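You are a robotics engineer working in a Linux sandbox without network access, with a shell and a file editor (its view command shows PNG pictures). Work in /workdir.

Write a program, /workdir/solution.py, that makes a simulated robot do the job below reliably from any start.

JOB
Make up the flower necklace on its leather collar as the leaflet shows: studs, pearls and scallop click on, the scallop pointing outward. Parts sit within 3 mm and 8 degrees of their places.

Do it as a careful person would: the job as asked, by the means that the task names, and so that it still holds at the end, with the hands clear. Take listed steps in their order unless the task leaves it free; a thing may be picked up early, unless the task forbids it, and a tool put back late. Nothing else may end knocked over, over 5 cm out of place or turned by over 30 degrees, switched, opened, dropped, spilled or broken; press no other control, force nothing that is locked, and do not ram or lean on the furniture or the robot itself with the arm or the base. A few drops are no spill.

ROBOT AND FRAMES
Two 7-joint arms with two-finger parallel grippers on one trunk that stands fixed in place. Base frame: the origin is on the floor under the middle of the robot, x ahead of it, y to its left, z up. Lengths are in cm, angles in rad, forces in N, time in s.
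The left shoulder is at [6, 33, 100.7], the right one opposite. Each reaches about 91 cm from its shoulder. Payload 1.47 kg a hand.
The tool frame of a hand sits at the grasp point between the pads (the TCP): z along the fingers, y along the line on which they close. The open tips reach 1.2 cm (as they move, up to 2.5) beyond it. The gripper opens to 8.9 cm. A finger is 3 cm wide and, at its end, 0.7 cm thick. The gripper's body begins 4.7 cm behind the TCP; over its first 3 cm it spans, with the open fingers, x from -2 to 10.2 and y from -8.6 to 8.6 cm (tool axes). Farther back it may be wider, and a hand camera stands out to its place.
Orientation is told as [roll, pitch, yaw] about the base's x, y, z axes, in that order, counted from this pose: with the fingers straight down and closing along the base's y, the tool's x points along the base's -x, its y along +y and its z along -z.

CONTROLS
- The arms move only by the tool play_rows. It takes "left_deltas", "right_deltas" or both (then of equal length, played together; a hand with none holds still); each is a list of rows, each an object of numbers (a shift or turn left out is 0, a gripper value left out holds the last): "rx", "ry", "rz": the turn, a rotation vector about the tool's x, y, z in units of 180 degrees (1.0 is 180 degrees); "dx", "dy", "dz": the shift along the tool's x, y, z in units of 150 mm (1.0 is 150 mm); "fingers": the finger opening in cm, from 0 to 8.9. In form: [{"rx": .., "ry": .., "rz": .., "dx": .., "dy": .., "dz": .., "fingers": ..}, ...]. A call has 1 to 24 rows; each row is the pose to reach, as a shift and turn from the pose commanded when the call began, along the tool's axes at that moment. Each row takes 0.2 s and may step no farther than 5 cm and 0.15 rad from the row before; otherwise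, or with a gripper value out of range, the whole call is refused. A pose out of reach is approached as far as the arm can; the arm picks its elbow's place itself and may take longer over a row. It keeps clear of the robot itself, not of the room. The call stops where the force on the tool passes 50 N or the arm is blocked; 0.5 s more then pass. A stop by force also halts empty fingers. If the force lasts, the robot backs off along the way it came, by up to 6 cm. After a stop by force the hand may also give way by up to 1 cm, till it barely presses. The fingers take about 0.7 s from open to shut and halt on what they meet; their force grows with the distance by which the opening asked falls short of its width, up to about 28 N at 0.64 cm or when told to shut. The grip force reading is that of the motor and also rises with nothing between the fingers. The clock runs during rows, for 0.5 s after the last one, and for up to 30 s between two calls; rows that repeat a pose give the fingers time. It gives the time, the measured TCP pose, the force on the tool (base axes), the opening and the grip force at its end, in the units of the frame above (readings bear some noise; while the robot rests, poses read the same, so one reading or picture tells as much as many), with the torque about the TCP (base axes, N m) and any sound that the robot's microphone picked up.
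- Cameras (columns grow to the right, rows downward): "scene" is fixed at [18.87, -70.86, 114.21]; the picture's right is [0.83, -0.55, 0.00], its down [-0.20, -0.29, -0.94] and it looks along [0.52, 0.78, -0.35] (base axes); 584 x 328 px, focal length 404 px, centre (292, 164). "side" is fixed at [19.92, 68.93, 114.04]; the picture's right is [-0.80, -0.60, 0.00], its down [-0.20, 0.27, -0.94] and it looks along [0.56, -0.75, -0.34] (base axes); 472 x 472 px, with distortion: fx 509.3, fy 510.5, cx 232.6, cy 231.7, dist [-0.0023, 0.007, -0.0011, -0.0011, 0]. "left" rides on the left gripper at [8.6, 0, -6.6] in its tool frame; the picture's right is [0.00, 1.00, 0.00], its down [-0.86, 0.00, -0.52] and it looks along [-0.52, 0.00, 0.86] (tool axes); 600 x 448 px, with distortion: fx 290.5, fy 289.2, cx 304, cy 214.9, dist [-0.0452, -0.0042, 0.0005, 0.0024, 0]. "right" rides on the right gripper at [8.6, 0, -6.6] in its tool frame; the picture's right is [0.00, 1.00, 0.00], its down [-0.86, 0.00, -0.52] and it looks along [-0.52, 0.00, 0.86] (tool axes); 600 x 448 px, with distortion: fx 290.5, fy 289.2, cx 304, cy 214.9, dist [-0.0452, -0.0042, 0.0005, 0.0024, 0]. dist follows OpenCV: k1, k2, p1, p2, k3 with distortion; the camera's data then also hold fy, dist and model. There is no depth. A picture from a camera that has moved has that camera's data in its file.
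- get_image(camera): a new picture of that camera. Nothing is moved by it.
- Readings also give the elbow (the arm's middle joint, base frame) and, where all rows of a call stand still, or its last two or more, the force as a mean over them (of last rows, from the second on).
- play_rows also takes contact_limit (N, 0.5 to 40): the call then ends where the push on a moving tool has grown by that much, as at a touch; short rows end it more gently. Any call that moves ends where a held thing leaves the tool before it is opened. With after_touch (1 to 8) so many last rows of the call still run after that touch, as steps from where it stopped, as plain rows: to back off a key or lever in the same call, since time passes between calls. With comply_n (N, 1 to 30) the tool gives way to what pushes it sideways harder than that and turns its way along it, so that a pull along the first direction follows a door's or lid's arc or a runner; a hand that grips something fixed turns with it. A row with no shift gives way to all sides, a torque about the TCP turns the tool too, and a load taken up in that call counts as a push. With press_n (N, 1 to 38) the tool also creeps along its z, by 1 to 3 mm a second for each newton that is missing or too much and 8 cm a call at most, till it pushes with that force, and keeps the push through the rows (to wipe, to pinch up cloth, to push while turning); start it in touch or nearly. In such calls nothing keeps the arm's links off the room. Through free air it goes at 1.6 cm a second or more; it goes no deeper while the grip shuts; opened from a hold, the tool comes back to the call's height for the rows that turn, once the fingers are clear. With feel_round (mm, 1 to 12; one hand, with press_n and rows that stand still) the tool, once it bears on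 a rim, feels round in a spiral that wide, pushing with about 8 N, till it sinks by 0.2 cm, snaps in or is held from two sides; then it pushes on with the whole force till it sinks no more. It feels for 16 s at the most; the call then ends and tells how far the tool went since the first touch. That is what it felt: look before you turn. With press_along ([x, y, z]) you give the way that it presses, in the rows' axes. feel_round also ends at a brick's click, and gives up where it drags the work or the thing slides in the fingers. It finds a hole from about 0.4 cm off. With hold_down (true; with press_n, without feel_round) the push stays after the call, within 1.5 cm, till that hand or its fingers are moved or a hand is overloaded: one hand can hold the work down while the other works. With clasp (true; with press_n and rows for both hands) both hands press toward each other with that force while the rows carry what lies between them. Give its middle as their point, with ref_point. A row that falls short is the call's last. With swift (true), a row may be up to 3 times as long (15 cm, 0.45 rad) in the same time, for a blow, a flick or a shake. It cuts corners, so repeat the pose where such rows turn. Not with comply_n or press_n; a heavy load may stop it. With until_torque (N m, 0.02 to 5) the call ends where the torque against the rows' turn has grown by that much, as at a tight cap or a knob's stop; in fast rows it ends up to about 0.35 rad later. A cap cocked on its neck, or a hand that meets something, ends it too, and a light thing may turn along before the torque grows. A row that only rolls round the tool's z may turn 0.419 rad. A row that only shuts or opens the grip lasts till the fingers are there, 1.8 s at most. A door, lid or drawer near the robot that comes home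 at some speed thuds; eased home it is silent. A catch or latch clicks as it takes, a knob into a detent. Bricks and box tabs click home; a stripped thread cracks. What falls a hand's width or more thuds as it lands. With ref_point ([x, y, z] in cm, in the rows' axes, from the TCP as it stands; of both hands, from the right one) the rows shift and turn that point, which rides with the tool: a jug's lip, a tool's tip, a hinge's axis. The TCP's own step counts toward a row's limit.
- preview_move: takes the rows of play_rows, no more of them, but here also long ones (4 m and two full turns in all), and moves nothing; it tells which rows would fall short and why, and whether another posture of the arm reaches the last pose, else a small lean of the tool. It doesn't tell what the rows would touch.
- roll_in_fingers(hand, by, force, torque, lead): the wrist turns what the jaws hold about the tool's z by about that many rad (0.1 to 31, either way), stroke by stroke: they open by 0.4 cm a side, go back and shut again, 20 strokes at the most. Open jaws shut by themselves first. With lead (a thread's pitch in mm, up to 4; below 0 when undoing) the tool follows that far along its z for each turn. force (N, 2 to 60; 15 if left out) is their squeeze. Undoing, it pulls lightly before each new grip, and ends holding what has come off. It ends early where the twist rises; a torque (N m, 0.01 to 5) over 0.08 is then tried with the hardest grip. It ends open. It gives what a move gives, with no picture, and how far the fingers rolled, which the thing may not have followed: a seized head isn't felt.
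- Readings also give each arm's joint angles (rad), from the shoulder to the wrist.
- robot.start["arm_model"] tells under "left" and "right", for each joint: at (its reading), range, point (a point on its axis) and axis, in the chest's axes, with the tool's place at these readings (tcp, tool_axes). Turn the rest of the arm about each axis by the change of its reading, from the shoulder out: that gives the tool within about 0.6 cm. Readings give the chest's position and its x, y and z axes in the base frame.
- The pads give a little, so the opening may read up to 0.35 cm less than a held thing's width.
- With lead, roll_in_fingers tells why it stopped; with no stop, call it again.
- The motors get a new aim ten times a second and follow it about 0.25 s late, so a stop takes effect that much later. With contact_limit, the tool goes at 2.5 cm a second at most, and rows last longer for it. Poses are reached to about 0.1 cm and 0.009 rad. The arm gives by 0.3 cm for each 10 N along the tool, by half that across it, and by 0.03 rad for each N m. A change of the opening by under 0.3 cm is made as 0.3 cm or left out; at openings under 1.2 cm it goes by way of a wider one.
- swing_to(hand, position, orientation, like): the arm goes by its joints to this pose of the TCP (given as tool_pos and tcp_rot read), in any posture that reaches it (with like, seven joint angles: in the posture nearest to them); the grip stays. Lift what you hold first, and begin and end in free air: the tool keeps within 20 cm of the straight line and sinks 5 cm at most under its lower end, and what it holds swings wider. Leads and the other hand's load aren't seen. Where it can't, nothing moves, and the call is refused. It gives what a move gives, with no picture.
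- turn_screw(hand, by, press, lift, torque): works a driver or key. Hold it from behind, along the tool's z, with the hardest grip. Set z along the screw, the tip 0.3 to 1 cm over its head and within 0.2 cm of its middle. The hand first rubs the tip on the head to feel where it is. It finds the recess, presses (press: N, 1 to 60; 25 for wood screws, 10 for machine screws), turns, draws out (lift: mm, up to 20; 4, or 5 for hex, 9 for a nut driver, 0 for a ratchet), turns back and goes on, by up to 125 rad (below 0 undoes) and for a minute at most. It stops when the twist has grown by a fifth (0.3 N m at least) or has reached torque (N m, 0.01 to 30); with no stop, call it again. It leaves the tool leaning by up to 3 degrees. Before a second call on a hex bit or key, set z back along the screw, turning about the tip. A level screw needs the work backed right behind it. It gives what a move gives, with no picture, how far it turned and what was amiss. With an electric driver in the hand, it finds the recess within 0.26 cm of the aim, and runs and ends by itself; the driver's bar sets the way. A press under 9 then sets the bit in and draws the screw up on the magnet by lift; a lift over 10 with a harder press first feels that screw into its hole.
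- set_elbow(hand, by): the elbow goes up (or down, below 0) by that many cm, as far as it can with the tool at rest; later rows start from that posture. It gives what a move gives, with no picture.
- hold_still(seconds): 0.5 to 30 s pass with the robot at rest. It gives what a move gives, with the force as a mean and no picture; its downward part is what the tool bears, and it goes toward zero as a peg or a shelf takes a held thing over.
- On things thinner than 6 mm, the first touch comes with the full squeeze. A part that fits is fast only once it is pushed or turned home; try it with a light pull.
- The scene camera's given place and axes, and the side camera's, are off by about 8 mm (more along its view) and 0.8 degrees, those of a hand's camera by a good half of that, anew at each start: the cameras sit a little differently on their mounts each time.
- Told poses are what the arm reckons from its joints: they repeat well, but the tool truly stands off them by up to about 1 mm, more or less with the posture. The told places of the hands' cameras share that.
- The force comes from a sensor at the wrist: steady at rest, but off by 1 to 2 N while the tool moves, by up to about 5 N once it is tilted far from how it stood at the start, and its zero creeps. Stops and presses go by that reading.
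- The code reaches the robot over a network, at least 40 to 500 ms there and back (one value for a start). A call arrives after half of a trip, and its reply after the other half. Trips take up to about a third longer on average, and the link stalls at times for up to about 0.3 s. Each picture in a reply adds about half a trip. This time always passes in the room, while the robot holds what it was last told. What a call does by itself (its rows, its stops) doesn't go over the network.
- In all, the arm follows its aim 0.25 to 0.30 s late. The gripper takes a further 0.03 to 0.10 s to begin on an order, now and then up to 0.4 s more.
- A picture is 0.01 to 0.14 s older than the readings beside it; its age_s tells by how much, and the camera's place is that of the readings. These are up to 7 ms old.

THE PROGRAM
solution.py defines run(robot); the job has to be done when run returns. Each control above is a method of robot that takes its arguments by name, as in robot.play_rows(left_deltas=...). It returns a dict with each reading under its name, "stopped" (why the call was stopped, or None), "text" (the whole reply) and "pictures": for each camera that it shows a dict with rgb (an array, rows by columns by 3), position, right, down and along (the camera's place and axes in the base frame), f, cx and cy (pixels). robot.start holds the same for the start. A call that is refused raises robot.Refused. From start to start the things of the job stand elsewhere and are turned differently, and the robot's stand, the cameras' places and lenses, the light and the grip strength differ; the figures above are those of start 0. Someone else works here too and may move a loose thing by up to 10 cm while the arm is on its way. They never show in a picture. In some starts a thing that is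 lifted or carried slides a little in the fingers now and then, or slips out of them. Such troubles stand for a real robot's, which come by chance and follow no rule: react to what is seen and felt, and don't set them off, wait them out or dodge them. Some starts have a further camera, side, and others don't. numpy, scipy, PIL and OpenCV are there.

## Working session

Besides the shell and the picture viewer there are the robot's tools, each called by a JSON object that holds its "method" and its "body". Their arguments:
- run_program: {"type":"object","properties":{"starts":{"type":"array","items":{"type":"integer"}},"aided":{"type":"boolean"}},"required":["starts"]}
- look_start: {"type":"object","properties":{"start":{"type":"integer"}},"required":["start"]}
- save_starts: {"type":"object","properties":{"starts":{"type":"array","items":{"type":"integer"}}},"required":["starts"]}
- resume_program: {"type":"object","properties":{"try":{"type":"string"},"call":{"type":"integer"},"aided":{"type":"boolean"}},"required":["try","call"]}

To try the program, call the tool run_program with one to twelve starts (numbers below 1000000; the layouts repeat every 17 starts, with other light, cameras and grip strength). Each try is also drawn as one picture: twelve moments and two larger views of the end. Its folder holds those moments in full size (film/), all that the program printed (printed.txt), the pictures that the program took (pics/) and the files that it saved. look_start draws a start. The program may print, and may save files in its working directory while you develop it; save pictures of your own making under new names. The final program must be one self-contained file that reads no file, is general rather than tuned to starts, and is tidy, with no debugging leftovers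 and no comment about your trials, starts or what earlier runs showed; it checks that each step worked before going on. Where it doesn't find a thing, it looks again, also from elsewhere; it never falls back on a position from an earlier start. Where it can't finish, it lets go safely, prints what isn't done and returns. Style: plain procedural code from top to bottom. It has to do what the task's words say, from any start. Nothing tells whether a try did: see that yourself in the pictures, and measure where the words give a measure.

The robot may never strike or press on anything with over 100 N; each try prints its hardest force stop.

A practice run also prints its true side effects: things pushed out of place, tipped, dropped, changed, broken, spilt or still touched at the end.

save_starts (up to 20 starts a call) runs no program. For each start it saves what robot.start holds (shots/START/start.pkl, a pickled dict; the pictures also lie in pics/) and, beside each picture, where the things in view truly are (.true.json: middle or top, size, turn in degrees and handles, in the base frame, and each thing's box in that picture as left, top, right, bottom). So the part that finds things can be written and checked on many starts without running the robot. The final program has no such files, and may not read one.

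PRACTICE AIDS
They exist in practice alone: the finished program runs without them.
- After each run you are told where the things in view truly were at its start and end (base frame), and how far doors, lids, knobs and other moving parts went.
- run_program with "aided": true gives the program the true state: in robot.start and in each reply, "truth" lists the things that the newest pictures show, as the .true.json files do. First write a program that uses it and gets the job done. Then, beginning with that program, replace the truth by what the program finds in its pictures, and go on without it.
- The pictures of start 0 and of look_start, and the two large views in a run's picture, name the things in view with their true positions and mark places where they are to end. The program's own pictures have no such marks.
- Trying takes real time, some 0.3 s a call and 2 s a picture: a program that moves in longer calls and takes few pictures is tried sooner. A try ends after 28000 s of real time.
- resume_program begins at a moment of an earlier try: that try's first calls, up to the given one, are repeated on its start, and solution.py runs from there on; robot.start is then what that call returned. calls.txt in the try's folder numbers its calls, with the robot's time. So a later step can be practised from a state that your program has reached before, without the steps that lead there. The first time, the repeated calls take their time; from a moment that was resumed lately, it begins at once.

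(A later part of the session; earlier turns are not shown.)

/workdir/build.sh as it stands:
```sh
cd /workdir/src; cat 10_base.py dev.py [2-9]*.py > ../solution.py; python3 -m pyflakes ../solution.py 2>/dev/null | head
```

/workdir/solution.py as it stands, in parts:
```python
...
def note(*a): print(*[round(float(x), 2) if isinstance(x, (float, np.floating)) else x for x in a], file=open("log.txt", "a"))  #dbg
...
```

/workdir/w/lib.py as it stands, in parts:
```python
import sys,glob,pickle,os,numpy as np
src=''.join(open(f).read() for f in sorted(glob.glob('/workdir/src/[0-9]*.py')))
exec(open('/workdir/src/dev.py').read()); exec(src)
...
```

{"method": "run_program", "body": {"starts": [2022,2023,2024,2025,2026,2027], "aided": true}}

```text
start 2022: the program ran to its end; ended at 773 s after 453 calls; force stops 0; side effects: none; picture: runs/022_start2022/film.png
truly, at the start (base frame, cm): resin flower middle [66.5, 27.4, 75.2], turned -105.0 degrees; resin flower middle [72.8, -27.4, 75.2], turned -57.0 degrees; resin flower middle [58.1, 23.0, 75.2], turned -71.0 degrees; resin flower middle [75.0, 31.7, 75.2], turned -54.0 degrees; resin flower middle [62.9, -43.5, 75.2], turned -6.0 degrees; turquoise stud middle [61.4, 35.3, 75.5], turned -105.0 degrees; turquoise stud middle [64.9, 21.2, 75.5], turned -105.0 degrees; turquoise stud middle [59.4, -31.2, 75.5], turned -74.0 degrees; turquoise stud middle [67.9, -35.5, 75.5], turned -74.0 degrees; turquoise stud middle [74.6, -33.5, 75.5], turned -74.0 degrees; pearl middle [59.8, 29.2, 75.4], turned -105.0 degrees; pearl middle [68.2, 33.5, 75.4], turned -105.0 degrees; pearl middle [71.7, 19.4, 75.4], turned -105.0 degrees; pearl middle [61.1, -37.4, 75.4], turned -74.0 degrees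; pearl middle [66.1, -29.3, 75.4], turned -74.0 degrees; pearl middle [76.3, -39.7, 75.4], turned -74.0 degrees
truly, at the end (base frame, cm): resin flower middle [67.5, -3.1, 76.0], turned -90.0 degrees; resin flower middle [69.3, -7.9, 76.0], turned -30.0 degrees; resin flower middle [69.4, 1.9, 76.0], turned -150.0 degrees; resin flower middle [73.7, 4.6, 76.0], turned -90.0 degrees; resin flower middle [73.6, -10.6, 76.0], turned 89.0 degrees; turquoise stud middle [62.1, -13.0, 75.9], turned 107.0 degrees; turquoise stud middle [73.7, 4.6, 77.2], turned -114.0 degrees; turquoise stud middle [69.3, 1.9, 77.2], turned -44.0 degrees; turquoise stud middle [69.3, -8.0, 77.2], turned -47.0 degrees; turquoise stud middle [73.6, -10.7, 77.2], turned -58.0 degrees; pearl middle [59.8, 29.2, 75.4], turned -105.0 degrees; pearl middle [68.2, 33.5, 75.4], turned -105.0 degrees; pearl middle [71.7, 19.4, 75.4], turned -105.0 degrees; pearl middle [61.1, -37.4, 75.4], turned -74.0 degrees; pearl middle [66.1, -29.3, 75.4], turned -74.0 degrees; pearl middle [76.3, -39.7, 75.4], turned -74.0 degrees
Not done: the stud at (-4.3, 0.0) on the collar is not in place; the pearl at (5.2, 6.9) on the collar is not in place; the pearl at (-1.9, 8.5) on the collar is not in place; the pearl at (-6.7, 3.6) on the collar is not in place; the pearl at (-6.7, -3.6) on the collar is not in place; the pearl at (-1.9, -8.5) on the collar is not in place; the pearl at (5.2, -6.9) on the collar is not in place; the scallop at (-8.1, 0.0) on the collar is not in place.

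start 2023: the program ran to its end; ended at 415 s after 253 calls; force stops 0; side effects: none; picture: runs/022_start2023/film.png
truly, at the start (base frame, cm): resin flower middle [66.4, 28.0, 75.2], turned -97.0 degrees; resin flower middle [72.3, -23.7, 75.2], turned -68.0 degrees; resin flower middle [58.6, 22.6, 75.2], turned -63.0 degrees; resin flower middle [74.1, 33.4, 75.2], turned -46.0 degrees; resin flower middle [59.5, -37.7, 75.2], turned -17.0 degrees; turquoise stud middle [60.2, 35.3, 75.5], turned -97.0 degrees; turquoise stud middle [65.5, 21.7, 75.5], turned -97.0 degrees; turquoise stud middle [58.4, -25.0, 75.5], turned -85.0 degrees; turquoise stud middle [65.9, -30.7, 75.5], turned -85.0 degrees; turquoise stud middle [72.9, -30.1, 75.5], turned -85.0 degrees; pearl middle [59.4, 28.9, 75.4], turned -97.0 degrees; pearl middle [67.2, 34.3, 75.4], turned -97.0 degrees; pearl middle [72.5, 20.7, 75.4], turned -97.0 degrees; pearl middle [59.0, -31.3, 75.4], turned -85.0 degrees; pearl middle [65.4, -24.3, 75.4], turned -85.0 degrees; pearl middle [73.5, -36.5, 75.4], turned -85.0 degrees
truly, at the end (base frame, cm): resin flower middle [67.3, -2.9, 76.0], turned -90.0 degrees; resin flower middle [69.0, -7.9, 76.0], turned -90.0 degrees; resin flower middle [69.1, 2.0, 76.0], turned -29.0 degrees; resin flower middle [74.8, 12.5, 74.4], turned -31.0 degrees; resin flower middle [73.4, 4.7, 76.0], turned 89.0 degrees; turquoise stud middle [60.2, 35.3, 75.5], turned -97.0 degrees; turquoise stud middle [65.5, 21.7, 75.5], turned -97.0 degrees; turquoise stud middle [58.4, -25.0, 75.5], turned -85.0 degrees; turquoise stud middle [65.9, -30.7, 75.5], turned -85.0 degrees; turquoise stud middle [72.9, -30.1, 75.5], turned -85.0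 degrees; pearl middle [59.4, 28.9, 75.4], turned -97.0 degrees; pearl middle [67.2, 34.3, 75.4], turned -97.0 degrees; pearl middle [72.5, 20.7, 75.4], turned -97.0 degrees; pearl middle [59.0, -31.3, 75.4], turned -85.0 degrees; pearl middle [65.4, -24.3, 75.4], turned -85.0 degrees; pearl middle [73.5, -36.5, 75.4], turned -85.0 degrees
Not done: the yellow flower at (1.9, -7.7) on the collar is not in place; the stud at (1.9, -7.7) on the collar is not in place; the stud at (-2.5, -5.0) on the collar is not in place; the stud at (1.9, 7.7) on the collar is not in place; the stud at (-2.5, 5.0) on the collar is not in place; the stud at (-4.3, 0.0) on the collar is not in place; the pearl at (5.2, 6.9) on the collar is not in place; the pearl at (-1.9, 8.5) on the collar is not in place; the pearl at (-6.7, 3.6) on the collar is not in place; the pearl at (-6.7, -3.6) on the collar is not in place; the pearl at (-1.9, -8.5) on the collar is not in place; the pearl at (5.2, -6.9) on the collar is not in place; the scallop at (-8.1, 0.0) on the collar is not in place.

start 2024: the program ran to its end; ended at 1471 s after 874 calls; force stops 0; side effects: none; picture: runs/022_start2024/film.png
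truly, at the start (base frame, cm): resin flower middle [68.7, 25.4, 75.2], turned -101.0 degrees; resin flower middle [76.0, -26.5, 75.2], turned -51.0 degrees; resin flower middle [60.6, 20.5, 75.2], turned -67.0 degrees; resin flower middle [76.8, 30.3, 75.2], turned -50.0 degrees; resin flower middle [67.9, -43.6, 75.2], turned 0.0 degrees; turquoise stud middle [63.1, 33.1, 75.5], turned -101.0 degrees; turquoise stud middle [67.5, 19.2, 75.5], turned -101.0 degrees; turquoise stud middle [63.0, -31.8, 75.5], turned -68.0 degrees; turquoise stud middle [71.9, -35.0, 75.5], turned -68.0 degrees; turquoise stud middle [78.4, -32.4, 75.5], turned -68.0 degrees; pearl middle [61.9, 26.8, 75.4], turned -101.0 degrees; pearl middle [70.0, 31.7, 75.4], turned -101.0 degrees; pearl middle [74.3, 17.8, 75.4], turned -101.0 degrees; pearl middle [65.5, -37.7, 75.4], turned -68.0 degrees; pearl middle [69.5, -29.1, 75.4], turned -68.0 degrees; pearl middle [80.8, -38.3, 75.4], turned -68.0 degrees
truly, at the end (base frame, cm): resin flower middle [67.4, -2.9, 76.0], turned -92.0 degrees; resin flower middle [69.4, 2.0, 76.0], turned -32.0 degrees; resin flower middle [69.0, -7.8, 76.0], turned 28.0 degrees; resin flower middle [73.8, 4.6, 76.0], turned -32.0 degrees; resin flower middle [73.2, -10.7, 76.0], turned 88.0 degrees; turquoise stud middle [73.8, 4.6, 77.2], turned -130.0 degrees; turquoise stud middle [69.4, 2.0, 77.2], turned -108.0 degrees; turquoise stud middle [69.0, -7.8, 77.2], turned -56.0 degrees; turquoise stud middle [73.3, -10.7, 77.2], turned -49.0 degrees; turquoise stud middle [67.4, -2.8, 77.2], turned -40.0 degrees; pearl middle [62.4, 7.4, 75.8], turned 11.0 degrees; pearl middle [77.1, 3.7, 76.3], turned 173.0 degrees; pearl middle [74.3, 17.8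, 75.4], turned -101.0 degrees; pearl middle [65.5, -37.7, 75.4], turned -68.0 degrees; pearl middle [69.5, -29.1, 75.4], turned -68.0 degrees; pearl middle [80.8, -38.3, 75.4], turned -68.0 degrees
Not done: the pearl at (-1.9, 8.5) on the collar is not in place; the pearl at (-6.7, 3.6) on the collar is not in place; the pearl at (-6.7, -3.6) on the collar is not in place; the pearl at (-1.9, -8.5) on the collar is not in place; the pearl at (5.2, -6.9) on the collar is not in place; the scallop at (-8.1, 0.0) on the collar is not in place.

start 2025: the program ran to its end; ended at 1065 s after 637 calls; force stops 0; side effects: none; picture: runs/022_start2025/film.png
truly, at the start (base frame, cm): resin flower middle [68.5, 27.7, 75.2], turned -90.0 degrees; resin flower middle [76.9, -26.0, 75.2], turned -67.0 degrees; resin flower middle [61.6, 21.3, 75.2], turned -56.0 degrees; resin flower middle [75.5, 34.1, 75.2], turned -39.0 degrees; resin flower middle [64.4, -40.3, 75.2], turned -16.0 degrees; turquoise stud middle [61.5, 34.1, 75.5], turned -90.0 degrees; turquoise stud middle [68.6, 21.3, 75.5], turned -90.0 degrees; turquoise stud middle [63.0, -27.6, 75.5], turned -84.0 degrees; turquoise stud middle [70.7, -33.2, 75.5], turned -84.0 degrees; turquoise stud middle [77.6, -32.4, 75.5], turned -84.0 degrees; pearl middle [61.6, 27.7, 75.4], turned -90.0 degrees; pearl middle [68.5, 34.1, 75.4], turned -90.0 degrees; pearl middle [75.6, 21.3, 75.4], turned -90.0 degrees; pearl middle [63.7, -33.9, 75.4], turned -84.0 degrees; pearl middle [70.0, -26.8, 75.4], turned -84.0 degrees; pearl middle [78.3, -38.8, 75.4], turned -84.0 degrees
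truly, at the end (base frame, cm): resin flower middle [67.4, -2.9, 76.0], turned -91.0 degrees; resin flower middle [69.2, -7.9, 76.0], turned -91.0 degrees; resin flower middle [69.3, 2.0, 76.0], turned -88.0 degrees; resin flower middle [73.7, 4.6, 76.0], turned -90.0 degrees; resin flower middle [73.5, -10.6, 76.0], turned 30.0 degrees; turquoise stud middle [73.6, 4.6, 77.2], turned -102.0 degrees; turquoise stud middle [77.8, 9.0, 75.9], turned 173.0 degrees; turquoise stud middle [69.2, -7.9, 77.2], turned -72.0 degrees; turquoise stud middle [71.0, -17.2, 74.7], turned -5.0 degrees; turquoise stud middle [73.5, -10.6, 77.2], turned -92.0 degrees; pearl middle [61.6, 27.7, 75.4], turned -90.0 degrees; pearl middle [68.5, 34.1, 75.4], turned -90.0 degrees; pearl middle [75.6, 21.3, 75.4], turned -90.0 degrees; pearl middle [63.7, -33.9, 75.4], turned -84.0 degrees; pearl middle [70.0, -26.8, 75.4], turned -84.0 degrees; pearl middle [78.3, -38.8, 75.4], turned -84.0 degrees
Not done: the stud at (-2.5, 5.0) on the collar is not in place; the stud at (-4.3, 0.0) on the collar is not in place; the pearl at (5.2, 6.9) on the collar is not in place; the pearl at (-1.9, 8.5) on the collar is not in place; the pearl at (-6.7, 3.6) on the collar is not in place; the pearl at (-6.7, -3.6) on the collar is not in place; the pearl at (-1.9, -8.5) on the collar is not in place; the pearl at (5.2, -6.9) on the collar is not in place; the scallop at (-8.1, 0.0) on the collar is not in place.

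start 2026: the program ran to its end; ended at 818 s after 455 calls; force stops 0; side effects: none; picture: runs/022_start2026/film.png
truly, at the start (base frame, cm): resin flower middle [75.9, 24.4, 75.2], turned -88.0 degrees; resin flower middle [77.6, -28.3, 75.2], turned -90.0 degrees; resin flower middle [69.1, 17.8, 75.2], turned -54.0 degrees; resin flower middle [82.6, 31.1, 75.2], turned -37.0 degrees; resin flower middle [60.6, -36.6, 75.2], turned -39.0 degrees; turquoise stud middle [68.6, 30.6, 75.5], turned -88.0 degrees; turquoise stud middle [76.1, 18.1, 75.5], turned -88.0 degrees; turquoise stud middle [64.2, -24.3, 75.5], turned -107.0 degrees; turquoise stud middle [69.1, -32.5, 75.5], turned -107.0 degrees; turquoise stud middle [75.8, -34.5, 75.5], turned -107.0 degrees; pearl middle [68.9, 24.2, 75.4], turned -88.0 degrees; pearl middle [75.6, 30.8, 75.4], turned -88.0 degrees; pearl middle [83.1, 18.3, 75.4], turned -88.0 degrees; pearl middle [62.4, -30.5, 75.4], turned -107.0 degrees; pearl middle [70.9, -26.3, 75.4], turned -107.0 degrees; pearl middle [74.0, -40.6, 75.4], turned -107.0 degrees
truly, at the end (base frame, cm): resin flower middle [68.6, -4.2, 76.7], turned -117.0 degrees; resin flower middle [77.6, -28.3, 75.2], turned -90.0 degrees; resin flower middle [69.3, 1.9, 76.0], turned -89.0 degrees; resin flower middle [73.6, 4.6, 76.0], turned -90.0 degrees; resin flower middle [60.6, -36.6, 75.2], turned -39.0 degrees; turquoise stud middle [68.6, 30.6, 75.5], turned -88.0 degrees; turquoise stud middle [76.1, 18.1, 75.5], turned -88.0 degrees; turquoise stud middle [64.2, -24.3, 75.5], turned -107.0 degrees; turquoise stud middle [69.1, -32.5, 75.5], turned -107.0 degrees; turquoise stud middle [75.8, -34.5, 75.5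], turned -107.0 degrees; pearl middle [68.9, 24.2, 75.4], turned -88.0 degrees; pearl middle [75.6, 30.8, 75.4], turned -88.0 degrees; pearl middle [83.1, 18.3, 75.4], turned -88.0 degrees; pearl middle [62.4, -30.5, 75.4], turned -107.0 degrees; pearl middle [70.9, -26.3, 75.4], turned -107.0 degrees; pearl middle [74.0, -40.6, 75.4], turned -107.0 degrees
Not done: the red flower at (-4.3, 0.0) on the collar is not in place; the white flower at (-2.5, -5.0) on the collar is not in place; the yellow flower at (1.9, -7.7) on the collar is not in place; the stud at (1.9, -7.7) on the collar is not in place; the stud at (-2.5, -5.0) on the collar is not in place; the stud at (1.9, 7.7) on the collar is not in place; the stud at (-2.5, 5.0) on the collar is not in place; the stud at (-4.3, 0.0) on the collar is not in place; the pearl at (5.2, 6.9) on the collar is not in place; the pearl at (-1.9, 8.5) on the collar is not in place; the pearl at (-6.7, 3.6) on the collar is not in place; the pearl at (-6.7, -3.6) on the collar is not in place; the pearl at (-1.9, -8.5) on the collar is not in place; the pearl at (5.2, -6.9) on the collar is not in place; the scallop at (-8.1, 0.0) on the collar is not in place.

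start 2027: the program ran to its end; ended at 663 s after 356 calls; force stops 0; side effects: none; picture: runs/022_start2027/film.png
truly, at the start (base frame, cm): resin flower middle [67.7, 25.8, 75.2], turned -92.0 degrees; resin flower middle [73.5, -25.3, 75.2], turned -80.0 degrees; resin flower middle [60.5, 19.7, 75.2], turned -58.0 degrees; resin flower middle [75.0, 31.9, 75.2], turned -41.0 degrees; resin flower middle [58.1, -36.4, 75.2], turned -29.0 degrees; turquoise stud middle [61.0, 32.5, 75.5], turned -92.0 degrees; turquoise stud middle [67.5, 19.4, 75.5], turned -92.0 degrees; turquoise stud middle [59.6, -23.7, 75.5], turned -97.0 degrees; turquoise stud middle [65.8, -30.8, 75.5], turned -97.0 degrees; turquoise stud middle [72.7, -31.7, 75.5], turned -97.0 degrees; pearl middle [60.8, 26.1, 75.4], turned -92.0 degrees; pearl middle [68.0, 32.2, 75.4], turned -92.0 degrees; pearl middle [74.5, 19.1, 75.4], turned -92.0 degrees; pearl middle [58.8, -30.0, 75.4], turned -97.0 degrees; pearl middle [66.5, -24.5, 75.4], turned -97.0 degrees; pearl middle [72.0, -38.0, 75.4], turned -97.0 degrees
truly, at the end (base frame, cm): resin flower middle [67.5, -3.0, 76.0], turned -90.0 degrees; resin flower middle [69.3, -8.0, 76.0], turned -30.0 degrees; resin flower middle [69.3, 1.9, 76.0], turned -29.0 degrees; resin flower middle [73.6, 4.6, 76.0], turned -88.0 degrees; resin flower middle [73.6, -10.6, 76.0], turned 30.0 degrees; turquoise stud middle [69.3, 1.9, 77.2], turned -116.0 degrees; turquoise stud middle [73.6, 4.6, 77.2], turned -96.0 degrees; turquoise stud middle [64.4, -18.9, 74.7], turned 106.0 degrees; turquoise stud middle [69.3, -7.9, 77.2], turned -82.0 degrees; turquoise stud middle [73.6, -10.6, 77.2], turned -81.0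 degrees; pearl middle [60.8, 26.1, 75.4], turned -92.0 degrees; pearl middle [68.0, 32.2, 75.4], turned -92.0 degrees; pearl middle [74.5, 19.1, 75.4], turned -92.0 degrees; pearl middle [58.8, -30.0, 75.4], turned -97.0 degrees; pearl middle [66.5, -24.5, 75.4], turned -97.0 degrees; pearl middle [72.0, -38.0, 75.4], turned -97.0 degrees
Not done: the stud at (-4.3, 0.0) on the collar is not in place; the pearl at (5.2, 6.9) on the collar is not in place; the pearl at (-1.9, 8.5) on the collar is not in place; the pearl at (-6.7, 3.6) on the collar is not in place; the pearl at (-6.7, -3.6) on the collar is not in place; the pearl at (-1.9, -8.5) on the collar is not in place; the pearl at (5.2, -6.9) on the collar is not in place; the scallop at (-8.1, 0.0) on the collar is not in place.
```

```bash
cd /workdir; grep -H "^DROP" runs/022*/log.txt | sed 's#runs/022_start##; s#/log.txt:DROP##; s/resin //g; s/turquoise //g' | cut -c1-190
```

```text
2022 yellow flower 0.13 [75.04 28.17 80.66] [('flower', [74.7, 28.3, 75.2], 0)]
2022 stud 1.0 [68.84 -8.1  81.32] [('flower', [69.1, -8.0, 76.0], 0), ('stud', [69.1, -8.0, 77.3], 0)]
2022 stud 1.0 [69.01  2.   81.48] [('flower', [69.3, 1.9, 76.0], 0), ('stud', [65.4, 1.8, 76.3], 90)]
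2023 yellow flower 0.98 [73.7   5.01 80.65] [('flower', [73.9, 5.8, 77.0], 90)]
2023 white flower 1.0 [69.17  1.49 80.56] [('flower', [69.0, 1.9, 76.0], 0), ('flower', [75.6, 7.1, 76.0], 162)]
2023 red flower 0.0 [66.66 27.76 80.51] [('flower', [66.2, 27.8, 75.2], 0), ('flower', [75.6, 7.1, 76.0], 162)]
2023 yellow flower 0.0 [75.5   7.12 80.73] []
2024 yellow flower 0.84 [74.17  8.61 80.62] [('flower', [74.1, 8.4, 75.6], 0)]
2024 white flower 0.47 [64.77 11.59 80.59] [('flower', [65.4, 12.7, 74.4], 0)]
2024 white flower 1.0 [68.06 -7.59 80.61] [('flower', [68.9, -7.8, 76.0], 0)]
2024 yellow flower 0.97 [ 73.17 -11.3   80.73] [('flower', [72.9, -12.8, 75.9], 15)]
2024 stud 1.0 [68.8 -7.8 81.5] [('flower', [69.0, -7.8, 76.0], 0), ('stud', [69.1, -7.9, 77.3], 0)]
2024 stud 1.0 [73.46  4.8  80.54] [('flower', [73.6, 4.6, 76.0], 0), ('stud', [73.6, 4.6, 77.3], 0)]
2024 stud 1.0 [68.98  2.13 81.4 ] [('flower', [69.3, 2.0, 76.0], 0), ('stud', [69.3, 2.0, 77.3], 0)]
2024 pearl 1.0 [76.68  4.22 81.45] [('pearl', [76.9, 3.7, 76.4], 0)]
2024 pearl 1.0 [69.9   5.45 81.38] [('pearl', [71.5, 3.4, 76.2], 157)]
2025 yellow flower 0.0 [75.72 34.05 80.66] [('flower', [75.6, 33.6, 75.2], 0)]
2025 white flower 1.0 [69.44  1.62 80.68] [('flower', [69.3, 2.0, 76.0], 0)]
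2025 white flower 1.0 [69.34 -7.89 80.66] [('flower', [69.2, -7.9, 76.0], 0)]
2025 yellow flower 1.0 [ 73.74 -10.46  80.62] [('flower', [73.5, -10.5, 76.0], 0)]
2025 stud 0.5 [ 71.97 -21.95  80.61] [('stud', [71.0, -17.4, 74.7], 90)]
2025 stud 1.0 [73.49  4.82 80.68] [('flower', [73.6, 4.6, 76.0], 0), ('stud', [77.8, 9.0, 75.9], 100), ('stud', [71.0, -17.4, 74.7], 90)]
2026 yellow flower 0.0 [82.82 31.03 80.57] [('flower', [82.5, 30.6, 75.2], 0)]
2026 red flower 1.0 [67.62 -3.12 80.49] [('flower', [68.6, -4.2, 76.7], 28)]
2027 white flower 0.0 [60.75 19.54 80.65] [('flower', [60.6, 19.9, 75.2], 0)]
2027 red flower 1.0 [67.61 -3.12 80.59] [('flower', [67.5, -3.0, 76.0], 0)]
2027 yellow flower 0.0 [ 58.34 -36.48  80.76] [('flower', [57.9, -35.9, 75.2], 0)]
2027 stud 1.0 [69.11 -8.15 81.54] [('flower', [69.3, -8.0, 76.0], 0), ('stud', [69.3, -8.0, 77.3], 0)]
2027 stud 0.2 [ 61.   -19.73  81.51] [('stud', [64.4, -18.9, 74.7], 90)]
```

```bash
cd /workdir; cat > final.sh <<'E'
cd /workdir/src; python3 - <<'P'
import glob,re
parts=[''.join(l for l in open(f) if '#dbg' not in l).strip('\n') for f in sorted(glob.glob('[0-9]*.py'))]
s='\n\n\n'.join(parts)+'\n'
s=re.sub(r'\n{4,}','\n\n\n',s)
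open('../solution.py','w').write(s)
P
cd ..; python3 -m py_compile solution.py && wc solution.py; python3 -m pyflakes solution.py 2>&1 | head; grep -c "note(\|dbg\|open(" solution.py; awk 'length>140' solution.py | wc -l; rm -rf __pycache__
E
sh final.sh; grep -n "note(\|dbg\|open(" solution.py
```

```text
 1149  7557 57136 solution.py
python3.13: No module named pyflakes
0
1
```

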